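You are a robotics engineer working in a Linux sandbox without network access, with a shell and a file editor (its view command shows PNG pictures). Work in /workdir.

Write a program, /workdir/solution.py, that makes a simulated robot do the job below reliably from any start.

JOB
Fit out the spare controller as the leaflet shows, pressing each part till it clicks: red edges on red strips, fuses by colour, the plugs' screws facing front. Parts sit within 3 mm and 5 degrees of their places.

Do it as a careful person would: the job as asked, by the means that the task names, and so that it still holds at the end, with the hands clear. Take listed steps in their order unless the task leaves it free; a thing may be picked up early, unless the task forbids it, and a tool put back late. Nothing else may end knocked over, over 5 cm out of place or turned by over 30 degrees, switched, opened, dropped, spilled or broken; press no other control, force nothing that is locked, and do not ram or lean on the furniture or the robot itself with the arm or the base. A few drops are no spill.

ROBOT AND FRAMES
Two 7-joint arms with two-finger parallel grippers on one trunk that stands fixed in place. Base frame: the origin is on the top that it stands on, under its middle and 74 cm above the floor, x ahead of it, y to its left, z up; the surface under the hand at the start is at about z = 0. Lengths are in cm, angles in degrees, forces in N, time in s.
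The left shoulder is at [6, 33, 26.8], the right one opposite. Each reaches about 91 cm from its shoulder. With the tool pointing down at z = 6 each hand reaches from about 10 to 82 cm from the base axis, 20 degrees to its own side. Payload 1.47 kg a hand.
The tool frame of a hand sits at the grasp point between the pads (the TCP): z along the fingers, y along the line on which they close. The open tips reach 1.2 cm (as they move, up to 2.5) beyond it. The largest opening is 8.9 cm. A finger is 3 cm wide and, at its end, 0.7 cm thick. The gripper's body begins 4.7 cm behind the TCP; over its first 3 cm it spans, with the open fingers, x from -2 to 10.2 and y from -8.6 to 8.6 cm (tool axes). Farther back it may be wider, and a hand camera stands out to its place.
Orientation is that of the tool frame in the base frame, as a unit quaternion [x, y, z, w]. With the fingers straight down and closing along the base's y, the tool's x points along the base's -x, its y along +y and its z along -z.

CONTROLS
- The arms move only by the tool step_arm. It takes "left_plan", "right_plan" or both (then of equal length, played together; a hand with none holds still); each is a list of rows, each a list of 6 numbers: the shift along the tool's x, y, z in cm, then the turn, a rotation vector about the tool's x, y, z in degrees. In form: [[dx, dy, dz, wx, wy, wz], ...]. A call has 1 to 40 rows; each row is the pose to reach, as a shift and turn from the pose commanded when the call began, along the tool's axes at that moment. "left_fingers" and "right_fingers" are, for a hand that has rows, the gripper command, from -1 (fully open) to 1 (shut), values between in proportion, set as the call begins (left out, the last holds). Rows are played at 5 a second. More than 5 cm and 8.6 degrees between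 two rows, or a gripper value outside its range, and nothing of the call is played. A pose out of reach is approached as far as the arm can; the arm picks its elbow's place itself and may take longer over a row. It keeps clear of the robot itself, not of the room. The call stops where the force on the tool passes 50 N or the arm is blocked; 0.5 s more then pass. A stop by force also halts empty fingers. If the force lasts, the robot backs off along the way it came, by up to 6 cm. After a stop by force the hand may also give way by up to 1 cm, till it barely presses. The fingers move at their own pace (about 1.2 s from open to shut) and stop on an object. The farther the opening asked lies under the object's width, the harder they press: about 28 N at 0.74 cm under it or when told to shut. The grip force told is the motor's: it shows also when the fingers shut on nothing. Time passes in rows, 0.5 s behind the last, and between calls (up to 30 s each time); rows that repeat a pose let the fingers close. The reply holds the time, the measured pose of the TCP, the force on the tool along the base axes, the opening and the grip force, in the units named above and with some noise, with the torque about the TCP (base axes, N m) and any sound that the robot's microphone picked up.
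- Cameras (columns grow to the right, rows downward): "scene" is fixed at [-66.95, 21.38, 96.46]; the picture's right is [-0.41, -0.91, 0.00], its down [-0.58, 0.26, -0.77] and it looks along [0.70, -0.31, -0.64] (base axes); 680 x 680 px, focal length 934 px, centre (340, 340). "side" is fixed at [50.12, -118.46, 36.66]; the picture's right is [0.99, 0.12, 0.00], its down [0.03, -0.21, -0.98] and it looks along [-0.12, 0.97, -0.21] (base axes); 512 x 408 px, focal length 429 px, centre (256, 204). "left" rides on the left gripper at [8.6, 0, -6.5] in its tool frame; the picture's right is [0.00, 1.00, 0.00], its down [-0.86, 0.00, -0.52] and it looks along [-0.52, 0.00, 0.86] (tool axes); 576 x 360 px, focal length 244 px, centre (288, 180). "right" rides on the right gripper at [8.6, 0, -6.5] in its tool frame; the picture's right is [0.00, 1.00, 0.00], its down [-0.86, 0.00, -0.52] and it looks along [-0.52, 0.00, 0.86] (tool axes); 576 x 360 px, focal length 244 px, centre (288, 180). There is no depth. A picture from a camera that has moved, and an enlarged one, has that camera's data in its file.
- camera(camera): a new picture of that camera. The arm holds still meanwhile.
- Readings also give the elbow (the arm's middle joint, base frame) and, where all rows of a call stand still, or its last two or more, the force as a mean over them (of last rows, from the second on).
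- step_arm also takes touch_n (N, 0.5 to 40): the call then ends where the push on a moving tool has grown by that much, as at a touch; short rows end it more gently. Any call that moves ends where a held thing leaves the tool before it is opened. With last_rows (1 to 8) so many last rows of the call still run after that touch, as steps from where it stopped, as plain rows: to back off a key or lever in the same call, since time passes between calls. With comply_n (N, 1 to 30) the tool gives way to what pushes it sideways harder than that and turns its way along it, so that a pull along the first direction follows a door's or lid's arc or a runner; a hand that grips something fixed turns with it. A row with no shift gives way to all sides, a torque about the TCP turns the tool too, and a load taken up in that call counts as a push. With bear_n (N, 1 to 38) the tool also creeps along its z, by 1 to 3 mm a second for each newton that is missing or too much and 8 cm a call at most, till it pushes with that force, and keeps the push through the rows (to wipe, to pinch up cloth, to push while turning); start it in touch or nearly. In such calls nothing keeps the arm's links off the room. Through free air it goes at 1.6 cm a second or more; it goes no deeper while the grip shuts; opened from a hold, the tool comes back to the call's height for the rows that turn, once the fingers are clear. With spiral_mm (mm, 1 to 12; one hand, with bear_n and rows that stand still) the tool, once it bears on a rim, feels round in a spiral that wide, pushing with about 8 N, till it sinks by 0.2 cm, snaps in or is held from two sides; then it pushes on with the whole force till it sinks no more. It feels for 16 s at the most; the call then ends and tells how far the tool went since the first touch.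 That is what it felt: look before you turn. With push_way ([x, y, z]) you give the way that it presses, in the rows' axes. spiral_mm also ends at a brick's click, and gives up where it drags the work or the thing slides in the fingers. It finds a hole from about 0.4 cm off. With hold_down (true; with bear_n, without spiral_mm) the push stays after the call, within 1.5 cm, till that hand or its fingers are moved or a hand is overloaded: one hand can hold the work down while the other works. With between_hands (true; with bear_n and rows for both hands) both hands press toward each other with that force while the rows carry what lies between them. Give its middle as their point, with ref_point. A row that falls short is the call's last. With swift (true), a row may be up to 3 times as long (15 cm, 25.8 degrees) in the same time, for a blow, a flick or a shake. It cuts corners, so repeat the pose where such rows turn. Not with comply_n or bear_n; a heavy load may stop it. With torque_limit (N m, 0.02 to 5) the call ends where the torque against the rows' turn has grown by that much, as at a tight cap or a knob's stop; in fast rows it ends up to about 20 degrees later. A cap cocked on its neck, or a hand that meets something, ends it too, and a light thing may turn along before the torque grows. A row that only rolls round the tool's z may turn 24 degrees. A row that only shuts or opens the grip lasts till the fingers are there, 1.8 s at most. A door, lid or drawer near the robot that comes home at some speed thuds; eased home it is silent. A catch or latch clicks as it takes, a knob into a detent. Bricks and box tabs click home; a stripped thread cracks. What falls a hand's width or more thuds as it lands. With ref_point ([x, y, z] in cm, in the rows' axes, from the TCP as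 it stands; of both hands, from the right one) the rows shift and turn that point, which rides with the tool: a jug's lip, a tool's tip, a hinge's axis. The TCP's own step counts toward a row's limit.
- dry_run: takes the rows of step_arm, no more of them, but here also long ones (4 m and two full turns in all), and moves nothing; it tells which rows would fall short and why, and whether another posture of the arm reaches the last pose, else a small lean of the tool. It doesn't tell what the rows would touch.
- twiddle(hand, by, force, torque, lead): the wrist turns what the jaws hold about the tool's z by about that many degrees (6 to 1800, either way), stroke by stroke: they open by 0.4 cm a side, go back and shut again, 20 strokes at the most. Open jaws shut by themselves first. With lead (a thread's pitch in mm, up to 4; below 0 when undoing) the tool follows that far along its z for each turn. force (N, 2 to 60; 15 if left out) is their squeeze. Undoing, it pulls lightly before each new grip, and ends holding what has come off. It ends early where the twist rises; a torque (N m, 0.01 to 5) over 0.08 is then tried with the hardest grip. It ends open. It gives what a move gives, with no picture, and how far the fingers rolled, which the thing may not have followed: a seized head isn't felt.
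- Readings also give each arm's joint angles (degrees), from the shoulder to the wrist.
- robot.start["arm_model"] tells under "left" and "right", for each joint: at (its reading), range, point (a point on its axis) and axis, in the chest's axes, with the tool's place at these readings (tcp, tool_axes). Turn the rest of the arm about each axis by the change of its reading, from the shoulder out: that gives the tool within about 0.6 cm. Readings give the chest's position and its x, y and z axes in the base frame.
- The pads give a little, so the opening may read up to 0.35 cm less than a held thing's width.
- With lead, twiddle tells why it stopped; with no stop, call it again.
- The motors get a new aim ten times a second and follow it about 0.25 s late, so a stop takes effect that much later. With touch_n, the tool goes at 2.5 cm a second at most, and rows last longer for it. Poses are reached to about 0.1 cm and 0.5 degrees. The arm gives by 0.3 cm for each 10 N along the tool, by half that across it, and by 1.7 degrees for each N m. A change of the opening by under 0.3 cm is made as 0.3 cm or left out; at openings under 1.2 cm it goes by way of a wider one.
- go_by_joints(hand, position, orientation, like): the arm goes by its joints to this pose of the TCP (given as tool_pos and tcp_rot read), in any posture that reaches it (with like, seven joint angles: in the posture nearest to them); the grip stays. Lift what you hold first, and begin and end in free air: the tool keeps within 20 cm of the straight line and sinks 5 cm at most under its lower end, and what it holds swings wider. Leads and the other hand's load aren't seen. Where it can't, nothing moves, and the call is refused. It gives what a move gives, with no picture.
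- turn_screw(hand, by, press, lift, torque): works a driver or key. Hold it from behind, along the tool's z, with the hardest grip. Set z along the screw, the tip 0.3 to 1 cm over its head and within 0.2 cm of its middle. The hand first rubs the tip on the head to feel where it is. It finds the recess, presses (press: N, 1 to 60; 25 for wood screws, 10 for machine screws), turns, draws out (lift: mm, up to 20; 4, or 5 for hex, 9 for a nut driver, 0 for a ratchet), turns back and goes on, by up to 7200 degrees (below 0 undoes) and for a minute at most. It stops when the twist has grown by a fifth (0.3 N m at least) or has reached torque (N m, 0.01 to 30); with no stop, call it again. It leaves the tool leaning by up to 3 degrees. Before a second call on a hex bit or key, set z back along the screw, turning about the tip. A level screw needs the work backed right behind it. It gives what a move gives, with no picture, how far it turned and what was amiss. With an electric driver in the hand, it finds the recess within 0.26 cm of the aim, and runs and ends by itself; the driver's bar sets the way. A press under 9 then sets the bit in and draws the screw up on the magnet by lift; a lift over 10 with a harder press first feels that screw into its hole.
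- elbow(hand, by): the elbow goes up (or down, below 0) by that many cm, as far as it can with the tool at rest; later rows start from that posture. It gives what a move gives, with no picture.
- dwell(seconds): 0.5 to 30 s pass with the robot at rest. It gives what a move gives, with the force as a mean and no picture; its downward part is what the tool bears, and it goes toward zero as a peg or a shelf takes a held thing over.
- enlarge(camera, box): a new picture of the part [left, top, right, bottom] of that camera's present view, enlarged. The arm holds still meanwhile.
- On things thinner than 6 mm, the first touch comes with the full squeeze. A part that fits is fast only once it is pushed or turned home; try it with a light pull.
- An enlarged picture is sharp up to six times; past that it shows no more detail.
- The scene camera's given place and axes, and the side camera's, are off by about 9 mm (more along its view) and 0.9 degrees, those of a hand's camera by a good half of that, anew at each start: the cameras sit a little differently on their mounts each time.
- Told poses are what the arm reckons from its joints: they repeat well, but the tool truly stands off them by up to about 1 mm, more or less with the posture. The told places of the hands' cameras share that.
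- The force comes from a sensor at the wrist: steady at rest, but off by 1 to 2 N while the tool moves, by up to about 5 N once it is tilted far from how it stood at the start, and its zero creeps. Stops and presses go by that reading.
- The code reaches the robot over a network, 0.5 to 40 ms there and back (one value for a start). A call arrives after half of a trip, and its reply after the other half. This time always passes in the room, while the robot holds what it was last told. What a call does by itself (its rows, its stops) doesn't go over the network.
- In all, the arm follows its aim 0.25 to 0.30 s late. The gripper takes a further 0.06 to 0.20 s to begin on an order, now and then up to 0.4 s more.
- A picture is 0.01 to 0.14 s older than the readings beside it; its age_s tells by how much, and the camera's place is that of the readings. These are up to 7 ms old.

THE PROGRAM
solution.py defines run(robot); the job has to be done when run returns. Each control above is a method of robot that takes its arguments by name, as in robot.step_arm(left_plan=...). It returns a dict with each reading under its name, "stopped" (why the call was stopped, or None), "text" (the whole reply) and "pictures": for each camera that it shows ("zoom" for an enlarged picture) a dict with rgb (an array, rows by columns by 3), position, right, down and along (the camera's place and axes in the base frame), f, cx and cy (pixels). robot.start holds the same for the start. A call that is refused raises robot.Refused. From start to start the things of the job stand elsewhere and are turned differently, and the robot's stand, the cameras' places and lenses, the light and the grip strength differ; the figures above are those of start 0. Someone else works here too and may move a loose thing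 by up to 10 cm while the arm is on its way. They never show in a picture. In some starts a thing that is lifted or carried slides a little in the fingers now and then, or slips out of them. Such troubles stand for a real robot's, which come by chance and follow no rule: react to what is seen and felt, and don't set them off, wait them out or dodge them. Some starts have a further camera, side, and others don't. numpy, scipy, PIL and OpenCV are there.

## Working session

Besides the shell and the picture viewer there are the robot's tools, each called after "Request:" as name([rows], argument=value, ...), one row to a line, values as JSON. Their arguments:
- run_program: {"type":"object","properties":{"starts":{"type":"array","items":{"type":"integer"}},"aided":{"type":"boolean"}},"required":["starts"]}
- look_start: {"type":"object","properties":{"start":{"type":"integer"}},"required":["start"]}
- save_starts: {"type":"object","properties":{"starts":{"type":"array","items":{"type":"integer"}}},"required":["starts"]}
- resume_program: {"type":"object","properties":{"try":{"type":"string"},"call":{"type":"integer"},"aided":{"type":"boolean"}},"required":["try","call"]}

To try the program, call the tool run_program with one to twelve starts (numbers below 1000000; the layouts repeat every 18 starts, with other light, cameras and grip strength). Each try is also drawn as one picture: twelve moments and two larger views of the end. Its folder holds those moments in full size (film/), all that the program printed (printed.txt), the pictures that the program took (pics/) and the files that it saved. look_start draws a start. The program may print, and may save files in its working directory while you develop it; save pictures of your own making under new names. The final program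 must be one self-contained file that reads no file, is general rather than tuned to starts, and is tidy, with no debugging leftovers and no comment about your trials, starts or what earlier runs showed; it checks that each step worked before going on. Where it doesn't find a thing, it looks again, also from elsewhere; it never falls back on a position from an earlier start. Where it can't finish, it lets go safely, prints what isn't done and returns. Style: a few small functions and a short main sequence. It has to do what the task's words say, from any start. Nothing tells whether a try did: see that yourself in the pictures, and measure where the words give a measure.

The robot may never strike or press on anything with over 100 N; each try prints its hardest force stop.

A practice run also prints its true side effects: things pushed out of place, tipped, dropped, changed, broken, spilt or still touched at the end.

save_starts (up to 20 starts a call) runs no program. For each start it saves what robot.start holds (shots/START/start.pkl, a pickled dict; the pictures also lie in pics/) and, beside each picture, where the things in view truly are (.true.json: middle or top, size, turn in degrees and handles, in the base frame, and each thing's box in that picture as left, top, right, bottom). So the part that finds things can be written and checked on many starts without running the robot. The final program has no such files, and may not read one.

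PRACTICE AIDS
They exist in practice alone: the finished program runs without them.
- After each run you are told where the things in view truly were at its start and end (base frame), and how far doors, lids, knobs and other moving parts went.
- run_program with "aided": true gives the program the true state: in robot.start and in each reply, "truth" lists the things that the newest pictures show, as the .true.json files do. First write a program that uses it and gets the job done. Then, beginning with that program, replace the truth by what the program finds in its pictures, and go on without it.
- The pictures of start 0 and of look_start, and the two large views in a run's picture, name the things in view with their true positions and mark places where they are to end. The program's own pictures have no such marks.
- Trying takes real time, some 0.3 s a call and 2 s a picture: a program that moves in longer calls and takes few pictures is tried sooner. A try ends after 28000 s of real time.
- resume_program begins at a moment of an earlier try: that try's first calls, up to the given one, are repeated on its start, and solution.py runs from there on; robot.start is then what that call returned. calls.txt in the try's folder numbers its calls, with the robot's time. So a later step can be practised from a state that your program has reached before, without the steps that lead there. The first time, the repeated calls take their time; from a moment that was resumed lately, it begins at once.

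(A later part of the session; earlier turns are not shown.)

```bash
cd /workdir && cat src/i_fitting.py src/g_finding.py
```

```text
# ---------------------------------------------------------------- fitting a part

def focus(part, seat):
    """The point that the cameras look at while a part goes in."""
    return carry(seat, part.model.middle * [1, 1, 0] + [0, 0, part.depth + .45])


def watch(arm, seat):
    """Brings the other hand's camera to where it sees the held part's foot over the seat. Returns the arms that see it."""
    part, hover = arm.part, shift(0, 0, arm.part.depth + .45) @ seat
    foot = carry(hover, part.model.corners[part.model.corners[:, 2] < part.depth + .1])
    screens = [(model, hover @ inv(arm.held)) for model in (PALM, finger_model(arm.opening))] + arm.cell.assembly()
    sides = heading(arm.pose[:3, 0]) + np.array([0, 30, -30, 55, -55, 125, -125, 150, -150])
    arm.other.fingers(FULL_OPENING)
    watching = arm.other.aim(focus(part, seat), 28, (35, 42), sides, (0, 90, 180, 270), lambda camera: 6 * hidden(screens, camera, foot))
    dev.P('watch', watching, 'hidden %.2f' % (hidden(screens, arm.other.pose @ CAMERA, foot)), 'own %.2f' % (hidden(screens, hover @ inv(arm.held) @ CAMERA, foot)), 'bearing %.0f' % ((heading((arm.other.pose @ CAMERA)[:3, 2]) - sides[0] + 180) % 360 - 180))  # dev
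    return [arm, arm.other] if watching else [arm]


def bear(arm, force, **options):
    """Pushes straight down, giving way to the sides unless told otherwise. Returns the tool's height."""
    arm.step(STILL * 7, bear_n=force, push_way=(-arm.pose[2, :3]).tolist(), **options or dict(comply_n=1))
    dev.P('  bear', force, options, untwist(inv(arm.cell.board) @ arm.pose @ (arm.held if arm.part else np.eye(4)))[:3].round(2), arm.read('wrist_force'), 't=%.0f' % arm.cell.state['time'])  # dev
    return arm.pose[2, 3]


def press(arm, forces):
    """Pushes harder and harder till the part clicks, then once more. False if it doesn't click."""
    for force in forces:
        bear(arm, force)
        if arm.cell.clicked:
            bear(arm, force)
            break
    return arm.cell.clicked


def seat_views(eyes, part, seat):
    return [eye.picture(focus(part, seat), 3 + norm(part.model.size)) for eye in eyes]


def enter(arm, eyes, seat):
    """Lines the held part up over its seat and works it in. Raises Trouble if it stays on the rim."""
    part = arm.part
    rim = shift(0, 0, part.depth) @ seat
    for spiral in (2, 3, 4):
        for _ in range(2):
            arm.move(shift(0, 0, .45) @ rim @ inv(arm.held))
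            track(arm, seat_views(eyes, part, seat), at_controller=True)
        dev.checkpoint(arm.cell, part, 'hover')  # dev
        tool = rim @ inv(arm.held)
        arm.line_up(shift(0, 0, .2) @ tool)
        dev.P('lined', untwist(inv(seat) @ arm.pose @ arm.held).round(2), 'rim', part.depth, 'seat', untwist(inv(arm.cell.board) @ seat)[:3])  # dev
        bear(arm, 5)
        if bear(arm, 15) > tool[2, 3] - .13 and not arm.cell.clicked:
            bear(arm, 11, spiral_mm=spiral)
            bear(arm, 15)
        if arm.pose[2, 3] < tool[2, 3] - .13 or arm.cell.clicked:
            return
        arm.rise(1)
    raise Trouble(f"the {part.name} doesn't go into its socket")


def press_on_top(arm, part, pose):
    """Presses with the finger tips on the part; on a long part they stand apart, to keep it level."""
    tool = shift(*carry(pose, part.pad)) @ turn("z", heading(arm.pose[:3, 1]) - 90) @ DOWN @ shift(0, 0, -tip_length(part.span))
    arm.fingers(part.span)
    arm.line_up(shift(0, 0, 1.2) @ tool)
    arm.move(shift(0, 0, -.5) @ tool, pace=.2, touch_n=3)
    press(arm, (22,) if arm.cell.clicked else (15, 22, 28, 33, 38))
    bear(arm, 2)
    arm.rise(5)
    arm.fingers(FULL_OPENING / 2 + 1)


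def drive_home(arm, eyes, part, seat):
    """Looks at a part that the hand has left in its socket, and presses it till it has clicked and sits flush."""
    for tries_left in (3, 2, 1, 0):
        pose = measure(arm, part, shift(0, 0, .3 * part.depth * (not arm.cell.clicked)) @ seat, [.05, .05, .2, 5, 5, 1], seat_views(eyes, part, seat), True)
        if pose is None:
            break
        proud = (carry(pose, part.model.corners) - carry(seat, part.model.corners))[:, 2]
        dev.P('seated', untwist(inv(seat) @ pose).round(2), 'proud %.2f' % proud.max(), arm.cell.clicked)  # dev
        if arm.cell.clicked and proud.max() < .17 or proud.min() > part.depth - .1 or not tries_left:
            break
        press_on_top(arm, part, pose)
    dev.P('FITTED', part.name, arm.cell.clicked, 't=%.0f' % arm.cell.state['time'])  # dev
    part.fitted = arm.cell.clicked
    if not part.fitted:
        part.left_at = pose
        raise Trouble(f"the {part.name} didn't click")


def fit_part(arm):
    """Takes the held part to its seat and presses it till it clicks."""
    cell, part = arm.cell, arm.part
    goal = next((goal for _, goal, posture in fitting_ways(arm, part, arm.held) if arm.go(posture)), None)
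    if goal is None:
        raise Trouble(f"the hand finds no way to the seat of the {part.name}")
    seat, cell.clicked = goal @ arm.held, False
    track(arm, [arm.picture(carry(arm.pose @ arm.held, part.model.middle), 3 + norm(part.model.size))])
    arm.move(shift(0, 0, part.depth + 1.5) @ seat @ inv(arm.held))
    eyes = watch(arm, seat)
    enter(arm, eyes, seat)
    press(arm, (15,) if cell.clicked else part.pushes)
    bear(arm, 2)
    arm.part = None
    arm.fingers(arm.opening + 1)
    arm.rise(5)
    drive_home(arm, eyes, part, seat)


# ---------------------------------------------------------------- the job

def clear_hands(cell):
    """Gets the hands out of a step that failed, and sets down what they hold."""
    for arm in sorted(cell.arms, key=lambda arm: arm.part is not None):
        if not arm.part:
            arm.fingers(min(arm.opening + 1, FULL_OPENING))
        if arm.pose[2, 3] < LIFT + 3 and tilt(arm.pose) < 50:
            arm.rise()
        elif not arm.part and arm.other.part and norm((arm.pose - arm.other.pose)[:3, 3]) < 12:
            arm.move(arm.target @ shift(0, 0, -5))
        if arm.part:
            put_down(arm)


def uncover(cell, bridge):
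    """Moves the fan bridge away if it stands astride the controller or right beside it."""
    pose, cluttered = locate(cell, bridge)
    if CONTROLLER.hull.distance(carry(inv(cell.board) @ pose, bridge.model.skin(1)) * [1, 1, 0]).min() < 1:
        relocate(cell, bridge, pose, cluttered)


def install(cell, part):
    fit_part(pick(cell, part))


def persist(step, cell, part):
    """Does a step with a part; starts it over after a mishap."""
    for cell.setbacks in range(10):
        try:
            if cell.setbacks:
                clear_hands(cell)
            else:
                take_reference(cell)
            return step(cell, part)
        except Trouble as trouble:
            print(f"{part.name}: {trouble}")
            dev.P('TROUBLE', part.name, trouble, 't=%.0f' % cell.state['time'])  # dev
    raise Trouble(f"the {part.name} could not be handled")


def run(robot):
    cell = Cell(robot)
    try:
        survey(cell)
        persist(uncover, cell, next(part for part in cell.parts if part.name == "fan bridge"))
        for part in cell.parts:
            dev.checkpoint(cell, part)  # dev
            persist(install, cell, part)
    except Trouble as trouble:
        print(f"Stopped: {trouble}. Not fitted:", ", ".join(part.name for part in cell.parts if not part.fitted))
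    finally:  # dev
        dev.save(board=cell.board)  # dev
    try:
        clear_hands(cell)
        for arm in cell.arms:
            arm.park()
    except Trouble as trouble:
        print(f"While leaving: {trouble}")
# ---------------------------------------------------------------- finding a part

FAR_LOOKOUTS = [("right", 55, -45), ("left", 50, 15), ("right", 12, -12), ("left", 12, 12), ("right", 15, -62), ("left", 20, 55)]


def landed(view, model, pose, floor):
    """The pose slid along the line of sight till the model rests on what is under it."""
    for _ in range(2):
        points, sight = carry(pose, model.skin(norm(model.size) / 12)), carry(pose, model.middle) - view.pose[:3, 3]
        pose = shift(*sight / sight[2] * np.percentile(floor(points) - points[:, 2], 97)) @ pose
    return pose


def tumbled_guesses(view, model, spot):
    """Likely poses of a model that may lie at any tilt near a spot."""
    turns = [turn("x", np.degrees(np.arccos(up))) @ turn("z", 137.5 * k) for k, up in enumerate(row(60, 2 / 60))]
    turns += [turn("x", angle) for angle in (0, 90, 180, 270)] + [turn("y", angle) for angle in (90, 270)]
    floor = view.arm.cell.floor(-.05)
    return [landed(view, model, guess, floor) for turned in turns
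            for guess in guesses(view, model, shift(0, 0, spot[2] - 1) @ model.lying(turned), spot, 2)]


def recognise(views, part, spot, any_tilt=False):
    """The part's likeliest pose near a spot, as (how much speaks for it, quality from 0 to 1, pose). Fitted parts don't count."""
    model, cell, results = part.model, views[0].arm.cell, [(0, 0, np.eye(4))]
    others = cell.assembly()
    twins = [carry(cell.board @ twin.seats[0], twin.model.middle) for twin in cell.parts if twin.fitted and twin.colour == part.colour]
    if any_tilt:
        tries, spread = tumbled_guesses(views[0], model, spot), [.3, .3, .3, 10, 10, 10]
    else:
        tries, spread = [guess for rest in part.rests for guess in guesses(views[0], model, rest, spot, 4)], [.3, .3, .1, 2, 2, 8]

    def colours(pose):
        return np.sum([resemblance(view, model, pose, others) for view in views], 0)

    for guess in sorted(tries, key=lambda guess: -colours(guess)[0])[:24]:
        pose, share = settle(views, model, guess, spread, others, (20, 14, 7, 5, 3, 3)[not any_tilt:])
        alike, area = colours(pose)
        dev.P('  guess', part.name, untwist(pose).round(1), 'share %.2f alike %.2f of %.2f' % (share, alike, area))  # dev
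        if all(norm((carry(pose, model.middle) - twin)[:2]) > .9 for twin in twins):
            results.append((share ** 2 * alike, share * np.clip(alike / (area + .1) / .3, 0, 1), pose))
    evidence, quality, pose = max(results, key=lambda result: result[0])
    if quality and len(part.seats) == 1 and facing(views, model, pose, others) < 0:
        pose = settle(views, model, pose @ turn("z", 180), spread, others)[0]
    return evidence, quality, pose


def close_views(arm, part, spot):
    """Enlarged pictures of a spot: from where the hand is and, if it can get there, from another side."""
    width, first = 1.5 + 1.5 * norm(part.model.size), (arm.pose @ CAMERA)[:3, 2]
    views, around = [arm.picture(spot, width)], spot + np.array(list(itertools.product(BOTH / 2, BOTH / 2, (-.3, .3))))

    def drawback(camera):
        return 40 * max(0, camera[:3, 2] @ first - .89) + 4 * hidden(arm.cell.assembly(), camera, around)

    if arm.aim(spot, 24, (52, 60, 44), drawback=drawback):
        views.append(arm.picture(spot, width))
    [dev.keep(view, 'part', part=part.name, spot=spot, second=k) for k, view in enumerate(views)]  # dev
    return views


def look_at(cell, spot, distance):
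    """Brings one hand's camera over a spot, and returns that arm."""
    for arm in sorted(cell.arms, key=lambda arm: abs(norm(spot - arm.base) - 40)):
        arm.other.park()
        arm.fingers(FULL_OPENING)
        if arm.aim(spot, distance, (85, 75, 62, 50)):
            return arm
    return None


def inspect(cell, part, spot):
    """The part's pose and a test for clutter round it, if it lies on the bench at the spot; otherwise None."""
    cell.forget(spot)
    arm = look_at(cell, spot, 24)
    if arm is None:
        return None
    overview = arm.picture(spot, 20 + part.model.size[0])
    dev.keep(overview, 'wide', part=part.name, spot=spot)  # dev
    note(cell, overview)
    near = [patch for patch in candidates(cell, overview, part.colour) if norm(patch.place - spot) < 2.5]
    if near:
        spot = max(near, key=lambda patch: patch.area).place
    elif vacant(overview, spot) or cell.off_controller(spot) < 0 and part.colour != "white":
        return None
    views = close_views(arm, part, spot)
    rivals = {other.area: other for other in reversed(cell.parts) if other.colour == part.colour and not other.fitted}
    for any_tilt in (False, True)[:1 + (cell.setbacks > 1 and bool(near))]:
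        (_, quality, pose), best = max(((recognise(views, rival, spot, any_tilt), rival) for rival in rivals.values()), key=lambda pair: pair[0][0])
        dev.P('inspect', arm.side, spot.round(1), best.name, 'quality %.2f' % quality, 't=%.0f' % cell.state['time'], any_tilt)  # dev
        if quality > .42:
            return (pose, clutter(overview, part, pose)) if best.area == part.area else None
    return None


def take_reference(cell):
    """Pictures the controller from above, so that a part that falls on it can be told from the rest."""
    arm = look_at(cell, cell.board[:3, 3], 27)
    cell.reference = arm and arm.picture(cell.board[:3, 3], 24)
    arm and dev.keep(cell.reference, 'ref')  # dev


def search_controller(cell, part):
    """The part's pose and a test for clutter round it, if it has come to lie on or against the controller; otherwise None."""
    arm = cell.reference.arm
    arm.fingers(FULL_OPENING)
    if not arm.go(cell.reference.posture):
        return None
    arm.other.travel(cell.reference.other_posture)      # so that its shadow falls as it did
    overview = arm.picture(cell.board[:3, 3], 24)
    dev.keep(overview, 'again', part=part.name)  # dev
    changed = overview.changes(cell.reference)
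    _, _, stats, middles = cv2.connectedComponentsWithStats(np.uint8(changed))
    spots, areas = overview.ground(middles[1:], 2.2), stats[1:, cv2.CC_STAT_AREA] * (25 / overview.f) ** 2
    strays = [spots[k] for k in np.argsort(-areas) if areas[k] > .7 and cell.off_controller(spots[k]) < 1.5]
    dev.P('strays', np.round(strays, 1).tolist(), areas[areas > .3].round(1))  # dev
    for spot in strays[:2]:
        if arm.go(overview.posture):
            views = close_views(arm, part, spot)
            views[0].blank(~overview.lookup(ndimage.binary_dilation(changed, iterations=3), views[0].everywhere(2.2)))
            _, quality, pose = recognise(views, part, spot, any_tilt=True)
            dev.P('stray', untwist(pose).round(1), 'quality %.2f' % quality)  # dev
            if quality > .33:
                return pose, clutter(overview, part, pose)
    return None


def locate(cell, part):
    """Inspects the sightings of the part's colour, the likeliest first; looks the bench over again when they run out."""
    if part.left_at is not None:
        pose, part.left_at = part.left_at, None
        return pose, lambda points: False
    found = search_controller(cell, part) if cell.setbacks and cell.reference else None
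    lookouts, passed = LOOKOUTS + FAR_LOOKOUTS, []
    while not found:
        ranked = sorted(((abs(np.log(area / part.area)) + norm(place - cell.board[:3, 3]) / 60, *place)
                         for colour, place, area in cell.sightings
                         if colour == part.colour and all(norm(place - spot) > 2 for spot in passed)))
        if ranked and ranked[0][0] < (2.2 if len(lookouts) > len(FAR_LOOKOUTS) else 3) and len(passed) < 30:
            passed.append(np.array(ranked[0][1:]))
            found = inspect(cell, part, passed[-1])
        elif lookouts:
            for view in look_out(cell, *lookouts.pop(0)):
                note(cell, view)
        else:
            raise Trouble(f"the {part.name} is nowhere to be found")
    return found


def clutter(view, part, pose):
    """A test whether any of some points may lie in a thing other than the part and the assembly."""
    known = np.zeros(view.bench.shape, np.uint8)
    pieces = np.vstack([carry(place, model.corners) for model, place in view.arm.cell.assembly()]).reshape(-1, 8, 3)
    for corners in (carry(pose, part.model.corners), *pieces):
        cv2.fillConvexPoly(known, cv2.convexHull(view.project(corners).astype(np.int32)), 1)
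    shade = view.unlike("table") < np.minimum(.9, view.unlike("black") - .3)
    things, white = ~view.bench & ~shade & (cv2.dilate(known, np.ones((9, 9))) == 0), view.mask("white")
    in_holder = carry(pose, part.model.corners)[:, 2].min() > .3
    layers = [(ndimage.binary_opening(things & mask, np.ones((3, 3))), height) for mask, height in ((~white, 2.6), (white, 1.3 if in_holder else 4.4))]
    return lambda points: any((view.lookup(mask, points) & (points[:, 2] < height)).any() for mask, height in layers)
```

```bash
cd /workdir && cat src/d_vision.py src/f_survey.py
```

```text
# ---------------------------------------------------------------- fitting models to pictures

def tone(rgb):
    """Brightness and two hues, on a log scale so that shade changes little but the first."""
    r, g, b = np.moveaxis(np.log(np.asarray(rgb, np.float32) + 12), -1, 0)
    return np.stack([(r + g + b) / 6, (r - b) * .7, g - (r + b) / 2], -1)


def colour_table():
    """How unlike (0 to 1) every RGB value is to each colour, allowing for shade and glare."""
    tones = tone(np.stack(np.meshgrid(*[np.arange(2, 256, 4)] * 3, indexing="ij"), -1))
    table = np.ones((len(PALETTE), 64, 64, 64), np.float32)
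    for unlike, (name, rgb) in zip(table, PALETTE.items()):
        shades = (.55, .75, 1, 1.25) if name == "white" else (.3, .42, .55, .75, 1, 1.25)
        for shade, glare in itertools.product(shades, (0, 15) if name == "table" else (0, 15, 35, 65, 110)):
            miss = np.square((tones - tone(np.multiply(rgb, shade) + glare)) / np.float32([.2, .22, .17])).sum(-1)
            np.minimum(unlike, miss + glare / 250, out=unlike)
    return table


UNLIKE = colour_table()
LEAST_UNLIKE = UNLIKE.min(0)


class View:
    """A picture from a hand's camera, balanced so that the bench has its usual hue."""

    def __init__(self, picture, arm):
        self.arm, self.posture, self.other_posture = arm, arm.joints, arm.other.joints
        self.tool = arm.pose  # dev
        self.rgb, self.f = picture["rgb"], picture["f"]
        self.centre = np.array([picture["cx"], picture["cy"]]) - .5
        self.size = np.array(self.rgb.shape[1::-1])
        smooth = cv2.GaussianBlur(self.rgb.astype(np.float32), (0, 0), .7)
        if arm.balance is None:
            bench = (abs(tone(smooth) - tone(PALETTE["table"])) < [.5, .22, .13]).all(-1)
            arm.balance = PALETTE["table"] / np.median(smooth[bench], 0) if bench.any() else np.ones(3)
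        self.tone = tone(smooth * arm.balance)
        self.levels = np.minimum(smooth * arm.balance / 4, 63).astype(np.uint8)
        self.told = shift(*picture["position"])
        self.told[:3, :3] = Rotation.from_matrix(np.transpose([picture[k] for k in ("right", "down", "along")])).as_matrix()

    @property
    def pose(self):
        return self.told @ self.arm.mount

    def pixels(self, points):
        """Where points given in the camera's frame show."""
        return points[..., :2] / np.maximum(points[..., 2:], .1) * self.f + self.centre

    def project(self, points):
        return self.pixels(carry(inv(self.pose), np.asarray(points, float)))

    def rays(self, pixels):
        return np.c_[(pixels - self.centre) / self.f, np.ones(len(pixels))]

    def ground(self, pixels, height=0):
        """The points at a height that pixels show."""
        rays, origin = self.rays(pixels) @ self.pose[:3, :3].T, self.pose[:3, 3]
        return origin + rays * (height - origin[2]) / np.minimum(rays[:, 2:], -.05)

    def unlike(self, colour):
        return UNLIKE[COLOURS.index(colour)][tuple(np.moveaxis(self.levels, -1, 0))]

    def bench(self):
        """Where the bare bench shows."""
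        off = self.tone - tone(PALETTE["table"])
        wooden = (off[..., 0] > -.42) & (off[..., 0] < .25) & (off[..., 1] > -.14) & (off[..., 1] < .2) & (abs(off[..., 2]) < .1)
        return ndimage.binary_opening(wooden, np.ones((3, 3)), border_value=1)

    def mask(self, colour):
        """Where a colour shows."""
        mask = self.unlike(colour) < np.minimum(.8, LEAST_UNLIKE[tuple(np.moveaxis(self.levels, -1, 0))] + .08)
        if colour not in ("black", "white"):
            mask &= norm(self.tone[..., 1:], axis=-1) > .55 * norm(tone(PALETTE[colour])[1:])
        return mask & ~self.bench

    def everywhere(self, height):
        """For each pixel, the point at a height that it shows."""
        return self.ground(np.indices(self.size[::-1])[::-1].reshape(2, -1).T, height).reshape(*self.size[::-1], 3)

    def changes(self, earlier):
        """Where the picture shows a thing that an earlier one from about the same place does not."""
        source = earlier.project(self.everywhere(2)).astype(np.float32)
        before = cv2.remap(earlier.tone, source, None, cv2.INTER_LINEAR, borderMode=cv2.BORDER_REPLICATE)
        offset = cv2.phaseCorrelate(self.tone[..., 1].copy(), before[..., 1].copy(), cv2.createHanningWindow(self.size, cv2.CV_32F))[0]
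        before = ndimage.shift(before, (-offset[1], -offset[0], 0), order=1, mode="nearest")
        change = np.maximum(self.tone - cv2.dilate(before, None), cv2.erode(before, None) - self.tone).max(-1)
        changed = ndimage.binary_closing(cv2.blur(change, (3, 3)) > .07, np.ones((3, 3))) & ~self.bench
        return ndimage.binary_opening(changed, np.ones((5, 5)))

    def blank(self, mask):
        """Makes a part of the picture count as bare bench."""
        self.levels[mask] = np.array(PALETTE["table"]) // 4

    def lookup(self, mask, points):
        """What a mask of the picture holds where points show; False for those out of view."""
        pixels = self.project(points).reshape(len(points), -1, 2).astype(np.float32)
        return cv2.remap(np.uint8(mask), pixels, None, cv2.INTER_NEAREST).reshape(np.shape(points)[:-1]) > 0

    def likeness(self, pixels):
        """For each colour, how much more (up to 1) pixels look like it than like the bench."""
        levels = cv2.remap(self.levels, pixels.astype(np.float32), None, cv2.INTER_NEAREST)
        unlike = UNLIKE[:, levels[..., 0], levels[..., 1], levels[..., 2]]
        return (unlike[0] - unlike) * ((pixels >= 0) & (pixels < self.size - 1)).all(-1)


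def cast(scene, rays):
    """Depth, colour and normal of what rays meet in a scene of (model, pose in the camera's frame)."""
    depth, colour, normal = np.full(len(rays), 1e3), np.zeros(len(rays), int), np.zeros((len(rays), 3))
    every = np.arange(len(rays))
    for model, pose in scene:
        origin, slopes = inv(pose)[:3, 3], (1 / (rays @ pose[:3, :3] + 1e-9)).astype(np.float32).T[:, :, None]
        low, high = ((side - origin).astype(np.float32).T[:, None] * slopes for side in (model.low, model.high))
        entries = np.minimum(low, high)
        entry = entries.max(0)
        entry[(entry > np.maximum(low, high).min(0)) | (entry < 0)] = 2e3
        first = entry.argmin(1)
        hit = entry[every, first] < depth
        depth[hit], colour[hit] = entry[every, first][hit], model.colour[first[hit]]
        normal[hit] = pose[:3, :3].T[entries[:, every, first].argmax(0)[hit]]
    return depth, colour, normal


def hidden(scene, camera, points):
    """The share of the points that a scene of (model, pose) hides from a camera."""
    points = carry(inv(camera), points)
    return (cast([(model, inv(camera) @ pose) for model, pose in scene], points / points[:, 2:])[0] < points[:, 2]).mean()


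def shaded(view, colour, normal):
    """The tone expected of faces with these colours and normals."""
    light = np.where(colour > 0, .55 + .45 * abs(normal @ view.told[2, :3]), .8)
    return tone(np.array(list(PALETTE.values()), float)[colour] * light[:, None])


def outline(view, model, pose, others, spacing):
    """Visible points on a model's edges, with their pixels, the edges' normals and the expected contrast."""
    step = spacing * norm(carry(pose, model.middle)) / view.f
    points, axes = [], []
    for low, size in zip(model.low, model.high - model.low):
        for axis, (a, b) in itertools.product(range(3), itertools.product((0, 1), repeat=2)):
            count = int(size[axis] / step + .6) * (size.min() > .02)      # a label adds colour only
            along = np.outer((np.arange(count) + .5) / max(count, 1), np.eye(3)[axis])
            points.append(low + (np.roll([0, a, b], axis) + along) * size)
            axes += [axis] * count
    points = np.vstack(points)
    seen = carry(pose, points)
    pixels = view.pixels(seen)
    across = (view.pixels(seen + .01 * pose[:3, :3].T[axes]) - pixels)[:, ::-1] * [1, -1]
    inside = (seen[:, 2] > 1) & (pixels > 4).all(1) & (pixels < view.size - 5).all(1)
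    points, seen, pixels, across = points[inside], seen[inside], pixels[inside], across[inside]
    across /= norm(across, axis=1)[:, None] + 1e-9
    one, two = (cast([(model, pose), *others], view.rays(pixels + side * .25 * across)) for side in BOTH)
    differ = one[1] != two[1]
    visible = abs(np.minimum(one[0], two[0]) - seen[:, 2]) < .04 + seen[:, 2] / view.f
    visible &= differ | (abs((one[2] * two[2]).sum(1)) < .9)
    contrast = (shaded(view, *two[1:]) - shaded(view, *one[1:])) * differ[:, None]
    return points[visible], pixels[visible], across[visible], contrast[visible]


def snap(view, pixels, across, contrast, radius):
    """The picture's edges next to the expected ones, and how distinct they are. A wide search looks at coarse edges only."""
    scale = max(1, radius / 6)
    tones = cv2.GaussianBlur(view.tone, (0, 0), .7 * scale) if scale > 1 else view.tone
    steps = np.arange(-radius - scale, radius + 1.1 * scale, scale / 2)
    lines = pixels[:, None] + steps[:, None] * across[:, None]
    profile = sum(cv2.remap(tones, np.float32(lines + side * across[:, None, ::-1] * [1, -1]), None, cv2.INTER_LINEAR,
                            borderMode=cv2.BORDER_REPLICATE) for side in (-1.5, 0, 1.5)) / 3
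    slope, steps, strength = profile[:, 2:] - profile[:, :-2], steps[2:-2], norm(contrast, axis=1)[:, None]
    slope = np.where(strength > .15, (slope * contrast[:, None]).sum(2) / (strength + 1e-9), norm(slope, axis=2) * (scale == 1))
    peaks = slope[:, 1:-1] * (slope[:, 1:-1] >= slope[:, 2:]) * (slope[:, 1:-1] > slope[:, :-2])
    best, every = (peaks * np.exp(-(steps / radius) ** 2)).argmax(1), np.arange(len(pixels))
    a, b, c = (slope[every, best + k] for k in range(3))
    offset = steps[best] + scale / 4 * np.clip((a - c) / (a - 2 * b + c - 1e-9), -1, 1)
    return pixels + offset[:, None] * across, np.clip(b / .08 / scale ** .5, 0, 1) * (peaks[every, best] > .015)


def fit(sights, spread, radii=(12, 6, 3, 3), spacing=7):
    """Finds the values for which models best meet the edges in pictures.

    sights(values) lists (view, model, its pose in the camera's frame, other such models and poses).
    The values are expected near zero, within `spread`. Also returns each sight's share of edges met.
    """
    values, prior = np.zeros(len(spread)), np.diag(1 / np.square(spread))
    for radius in radii:
        edges = []
        for view, model, pose, others in sights(values):
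            points, pixels, across, contrast = outline(view, model, pose, others, spacing)
            found, weight = snap(view, pixels, across, contrast, radius) if len(points) else (pixels, np.zeros(0))
            edges.append((points, across, found, weight))

        def misses(at):
            return np.concatenate([((view.pixels(carry(pose, points)) - found) * across).sum(1)
                                   for (view, _, pose, _), (points, across, found, _) in zip(sights(at), edges)])

        miss, weight = misses(values), np.concatenate([edge[3] for edge in edges])
        slopes = np.transpose([(misses(values + 1e-4 * unit) - miss) / 1e-4 for unit in np.eye(len(values))])
        change = np.zeros(len(values))
        for _ in range(8):
            trust = weight / (1 + ((miss + slopes @ change) / (radius / 4)) ** 2) / (2 * radius)
            change = -np.linalg.solve(slopes.T @ (slopes * trust[:, None]) + prior, slopes.T @ (trust * miss) + prior @ values)
        values = values + change
    met = np.split(weight * (abs(miss + slopes @ change) < 1.3), np.cumsum([len(edge[0]) for edge in edges])[:-1])
    return values, np.array([share.sum() / (len(share) + 5) for share in met])


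def lattice(view, model, point, count, fineness):
    """A square of pixels round a point, `fineness` of them across the model, and the area (cm2) of each."""
    step = norm(model.size) / fineness
    offsets = np.stack(np.meshgrid(row(count, 1), row(count, 1)), -1)
    return view.project(point) + offsets * step * view.f / max(carry(inv(view.pose), point)[2], 1), step ** 2


def resemblance(view, model, pose, others=()):
    """The area that has the colours of a model in this pose, less the area that is bare bench; and the whole area."""
    pixels, area = lattice(view, model, carry(pose, model.middle), 72, 64)
    rays, eye = view.rays(pixels.reshape(-1, 2)), inv(view.pose)
    depth, colour, _ = cast([(model, eye @ pose)], rays)
    shown = depth < cast([(other, eye @ place) for other, place in others], rays)[0]
    return view.likeness(pixels).reshape(len(COLOURS), -1)[colour[shown], shown].sum() * area, shown.sum() * area


def guesses(view, model, rest, spot, count):
    """The likeliest poses of a model that lies near a spot in a given way, turned any way about the vertical."""
    found, eye = [], inv(view.pose)
    middle = carry(shift(*spot[:2], 0) @ rest, model.middle)
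    wide, narrow = (lattice(view, model, middle, size, 28)[0] for size in (55, 31))
    windows = np.lib.stride_tricks.sliding_window_view(view.likeness(wide), (25, 25), (1, 2))
    for angle in range(0, 360, 10):
        pose = shift(*spot[:2], 0) @ turn("z", angle) @ rest
        colour = cast([(model, eye @ pose)], view.rays(narrow.reshape(-1, 2)))[1].reshape(31, 31)
        score = windows[(colour[colour > 0], *np.nonzero(colour))].sum(0)
        down, right = np.unravel_index(score.argmax(), score.shape)
        found.append((score.max(), shift(*view.ground(wide[None, down + 15, right + 15], middle[2])[0] - middle) @ pose))
    best = []
    for _, pose in sorted(found, key=lambda guess: -guess[0]):
        if len(best) < count and all(norm(untwist(inv(pose) @ other)[3:]) > 45 for other in best):
            best.append(pose)
    return best


def settle(views, model, pose, spread, others=(), radii=(14, 7, 3, 3)):
    """Fits a model's pose to pictures, within `spread` along and about the base's axes. Also returns the share of edges met.

    All but the first picture may be a little out of place.
    """
    pivot = shift(*carry(pose, model.middle))

    def moved(values):
        return pivot @ twist(values[:6]) @ inv(pivot) @ pose

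    def sights(values):
        eyes = [inv(view.pose) @ shift(*error) for view, error in zip(views, np.r_[0, 0, 0, values[6:]].reshape(-1, 3))]
        return [(view, model, eye @ moved(values), [(other, eye @ place) for other, place in others]) for view, eye in zip(views, eyes)]

    values, shares = fit(sights, np.r_[spread, np.full(3 * len(views) - 3, .08)], radii)
    return moved(values), shares.mean()


def facing(views, model, pose, others):
    """How much better (cm2) the colours of a model agree with pictures as it is than when turned half round."""
    def agreement(view, guess):
        return resemblance(view, model, settle([view], model, guess, [.1, .1, .1, 2, 2, 2], others, (7, 3))[0], others)[0]

    return sum(agreement(view, pose) - agreement(view, pose @ turn("z", 180)) for view in views)
# ---------------------------------------------------------------- looking the bench over

LOOKOUTS = [("right", 28, -30), ("left", 26, 14), ("right", 48, -26), ("left", 30, -6), ("right", 28, -48), ("left", 24, 30)]


def bare(views, points):
    """Which of the points on the bench lie bare in any of the pictures."""
    return np.any([view.lookup(ndimage.binary_opening(view.bench, np.ones((9, 9))), points) for view in views], 0)


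class Relief:
    """The wall and the leaflets that lean toward it, charted in the controller's frame from where they hide the bench."""

    CORNER, CELLS = np.array([-110, -40, 0]), (220, 110, 45)

    def __init__(self, cell, views):
        ground = carry(cell.board, np.moveaxis(np.indices((*self.CELLS[:2], 1))[..., 0], 0, -1) + self.CORNER)
        regions = ndimage.label(bare(views, ground))[0]
        bench = regions == 1 + np.bincount(regions.ravel())[1:].argmax()
        wall = np.flatnonzero(bench.sum(0) > 8).max()
        off_bases = np.all([norm(ground - arm.base, axis=-1) > 14 for arm in cell.arms], 0)
        hidden = ndimage.binary_opening(~bench & off_bases, np.ones((8, 8)))
        hidden[:, :9 - self.CORNER[1]] = False
        height = hidden * ndimage.maximum_filter1d(np.minimum((hidden.cumsum(1) + 1) * LEAFLET_SLOPE, LEAFLET_HEIGHT), 11, 0)
        height[:, wall + 1:] = np.inf
        self.bare, self.height = bench, height  # dev
        self.field = ndimage.distance_transform_edt(np.arange(self.CELLS[2]) >= height[..., None]) - .5

    def distance(self, points):
        return ndimage.map_coordinates(self.field, (points - self.CORNER).reshape(-1, 3).T, order=1, mode="nearest").reshape(points.shape[:-1])


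def patches(view, colour):
    """The patches of a colour that have bare bench round them."""
    _, _, stats, middles = cv2.connectedComponentsWithStats(cv2.morphologyEx(np.uint8(view.mask(colour)), cv2.MORPH_CLOSE, np.ones((5, 5))))
    circle = np.array([turn("z", angle)[:3, 0] for angle in range(0, 360, 15)])
    for (*corner, width, height, count), place in zip(stats[1:], view.ground(middles[1:], 1)):
        scale = carry(inv(view.pose), place)[2] / view.f
        whole = min(corner) > 0 and (np.add(corner, (width, height)) < view.size).all()
        ring = place + circle * (2.5 + scale * max(width, height) / 2)
        if whole and .25 < count * scale ** 2 < 120 and view.lookup(view.bench, ring).mean() > .3:
            yield Sighting(colour, place, count * scale ** 2)


def vacant(view, place):
    """Whether a picture shows nothing but bench at a place."""
    return view.lookup(view.bench, place + np.array(list(itertools.product(row(5, .5), row(5, .5), [0])))).all()


def candidates(cell, view, colour):
    """The patches of a colour that are no part of the controller or a tall thing. The white bridge may stand astride the controller."""
    known = cell.tall + cell.assembly()[:colour != "white"]
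    return [patch for patch in patches(view, colour) if cell.off_controller(patch.place) < 58
            and min(model.distance(carry(inv(pose), patch.place)) for model, pose in known) > .3]


def note(cell, view):
    """Brings the sightings up to date with a picture."""
    cell.sightings = [old for old in cell.sightings if not vacant(view, old.place)]
    for colour in sorted({part.colour for part in cell.parts if not part.fitted}):
        cell.sightings += candidates(cell, view, colour)


def look_out(cell, side, x, y):
    """Pictures from high above a spot: the whole view, and its quarters enlarged. No pictures if the hand can't get there."""
    arm = cell.arms[side == "right"]
    if cell.board is not None:
        arm.other.park()
    if not arm.aim((x, y, 0), 50, (90, 80, 70)):
        dev.P('lookout', side, x, y, 'no way')  # dev
        return []
    views = [arm.picture()] + [arm.enlarged(middle, .55) for middle in itertools.product((0, 1), repeat=2)]
    [dev.keep(view, 'survey') for view in views]  # dev
    return views


def spot_controller(view):
    """The controller's pose, if the picture shows it."""
    cool = (view.tone[..., 1] < -.15) | (view.tone[..., 2] > .25)
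    _, _, stats, middles = cv2.connectedComponentsWithStats(cv2.morphologyEx(np.uint8(cool), cv2.MORPH_CLOSE, np.ones((9, 9))))
    fits = [settle([view], CONTROLLER, guess, [1, 1, .1, .3, .3, 8], radii=(8, 5, 3, 3))
            for blob in 1 + np.argsort(-stats[1:, cv2.CC_STAT_AREA])[:2]
            for guess in guesses(view, CONTROLLER, np.eye(4), view.ground(middles[[blob]], PCB_TOP)[0], 2)]
    pose, share = max(fits, key=lambda result: result[1], default=(None, 0))
    return pose if share > .45 else None


def calibrate(cell):
    """Finds how the hands' cameras are mounted, and the controller's exact pose, from pictures all round it."""
    seen = []
    for arm in cell.arms:
        arm.other.park()
        outward = heading(cell.board[:3, 3] - arm.chain.point[0])
        for elevations, bearings in (((50, 60), (-100, -80, -60)), ((80, 70), (-130, -110, -90, -70)), ((55, 65), (0, 20, -20)),
                                     ((80, 70), (130, 110, 90, 70)), ((50, 60), (100, 80, 60))):
            if not arm.aim(cell.board[:3, 3], 22, elevations, outward + np.array(bearings)):
                continue
            view = arm.picture(cell.board[:3, 3], 20)
            dev.keep(view, 'calib')  # dev
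            offset = guesses(view, CONTROLLER, np.eye(4), cell.board[:3, 3], 1)[0] - cell.board
            pose, share = settle([view], CONTROLLER, shift(*offset[:3, 3]) @ cell.board, [1, 1, 1, 2, 2, 2], radii=(24, 14, 8, 4, 3, 3))
            dev.P('calib', arm.side, untwist(pose), share, cell.state['time'])  # dev
            if share > .45:
                seen.append((cell.arms.index(arm), view.told, inv(view.pose) @ pose))
    if min(sum(hand == k for hand, _, _ in seen) for k in (0, 1)) < 2:
        raise Trouble("the controller can't be seen well enough")

    def misses(values):
        *mounts, board = values.reshape(3, 6)
        errors = [untwist(inv(cell.board @ twist(board)) @ told @ twist(mounts[hand]) @ pose) for hand, told, pose in seen]
        return np.r_[np.ravel(errors / np.repeat([.05, .12], 3)), values / ([.5, .5, 1.5, .6, .6, .6] * 2 + [9, 9, .04, .06, .06, 9])]

    *mounts, board = least_squares(misses, np.zeros(18), loss="soft_l1", f_scale=2).x.reshape(3, 6)
    dev.P('resid', misses(np.r_[np.ravel(mounts), board])[:-18].reshape(-1, 6) * np.repeat([.05, .12], 3), mounts)  # dev
    cell.board = cell.board @ twist(board)
    dev.P('board', untwist(cell.board))  # dev
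    for arm, mount in zip(cell.arms, mounts):
        arm.mount = twist(mount)


def survey(cell):
    """Finds the controller and the tall things, calibrates the cameras and notes where parts may lie."""
    for arm in cell.arms:
        arm.rise(max(0, LEAFLET_HEIGHT + 13 - arm.pose[2, 3]))
    cell.tall[1:] = [(Model(box("white", 135, 0, 200, 300, 0, LEAFLET_HEIGHT)), np.eye(4))]
    lookouts, views, board = list(LOOKOUTS), [], None
    while board is None or len(lookouts) > 4:
        if not lookouts:
            raise Trouble("the controller is nowhere in view")
        latest = look_out(cell, *lookouts.pop(0))
        board = spot_controller(latest[0]) if latest and board is None else board
        views += latest
    cell.board = board
    cell.tall[1] = Relief(cell, views), cell.board
    calibrate(cell)
    for lookout in lookouts:
        views += look_out(cell, *lookout)
    cell.tall[1] = Relief(cell, views), cell.board
    cell.room = ndimage.distance_transform_edt(bare(views, BENCH))
    for view in views:
        note(cell, view)
```

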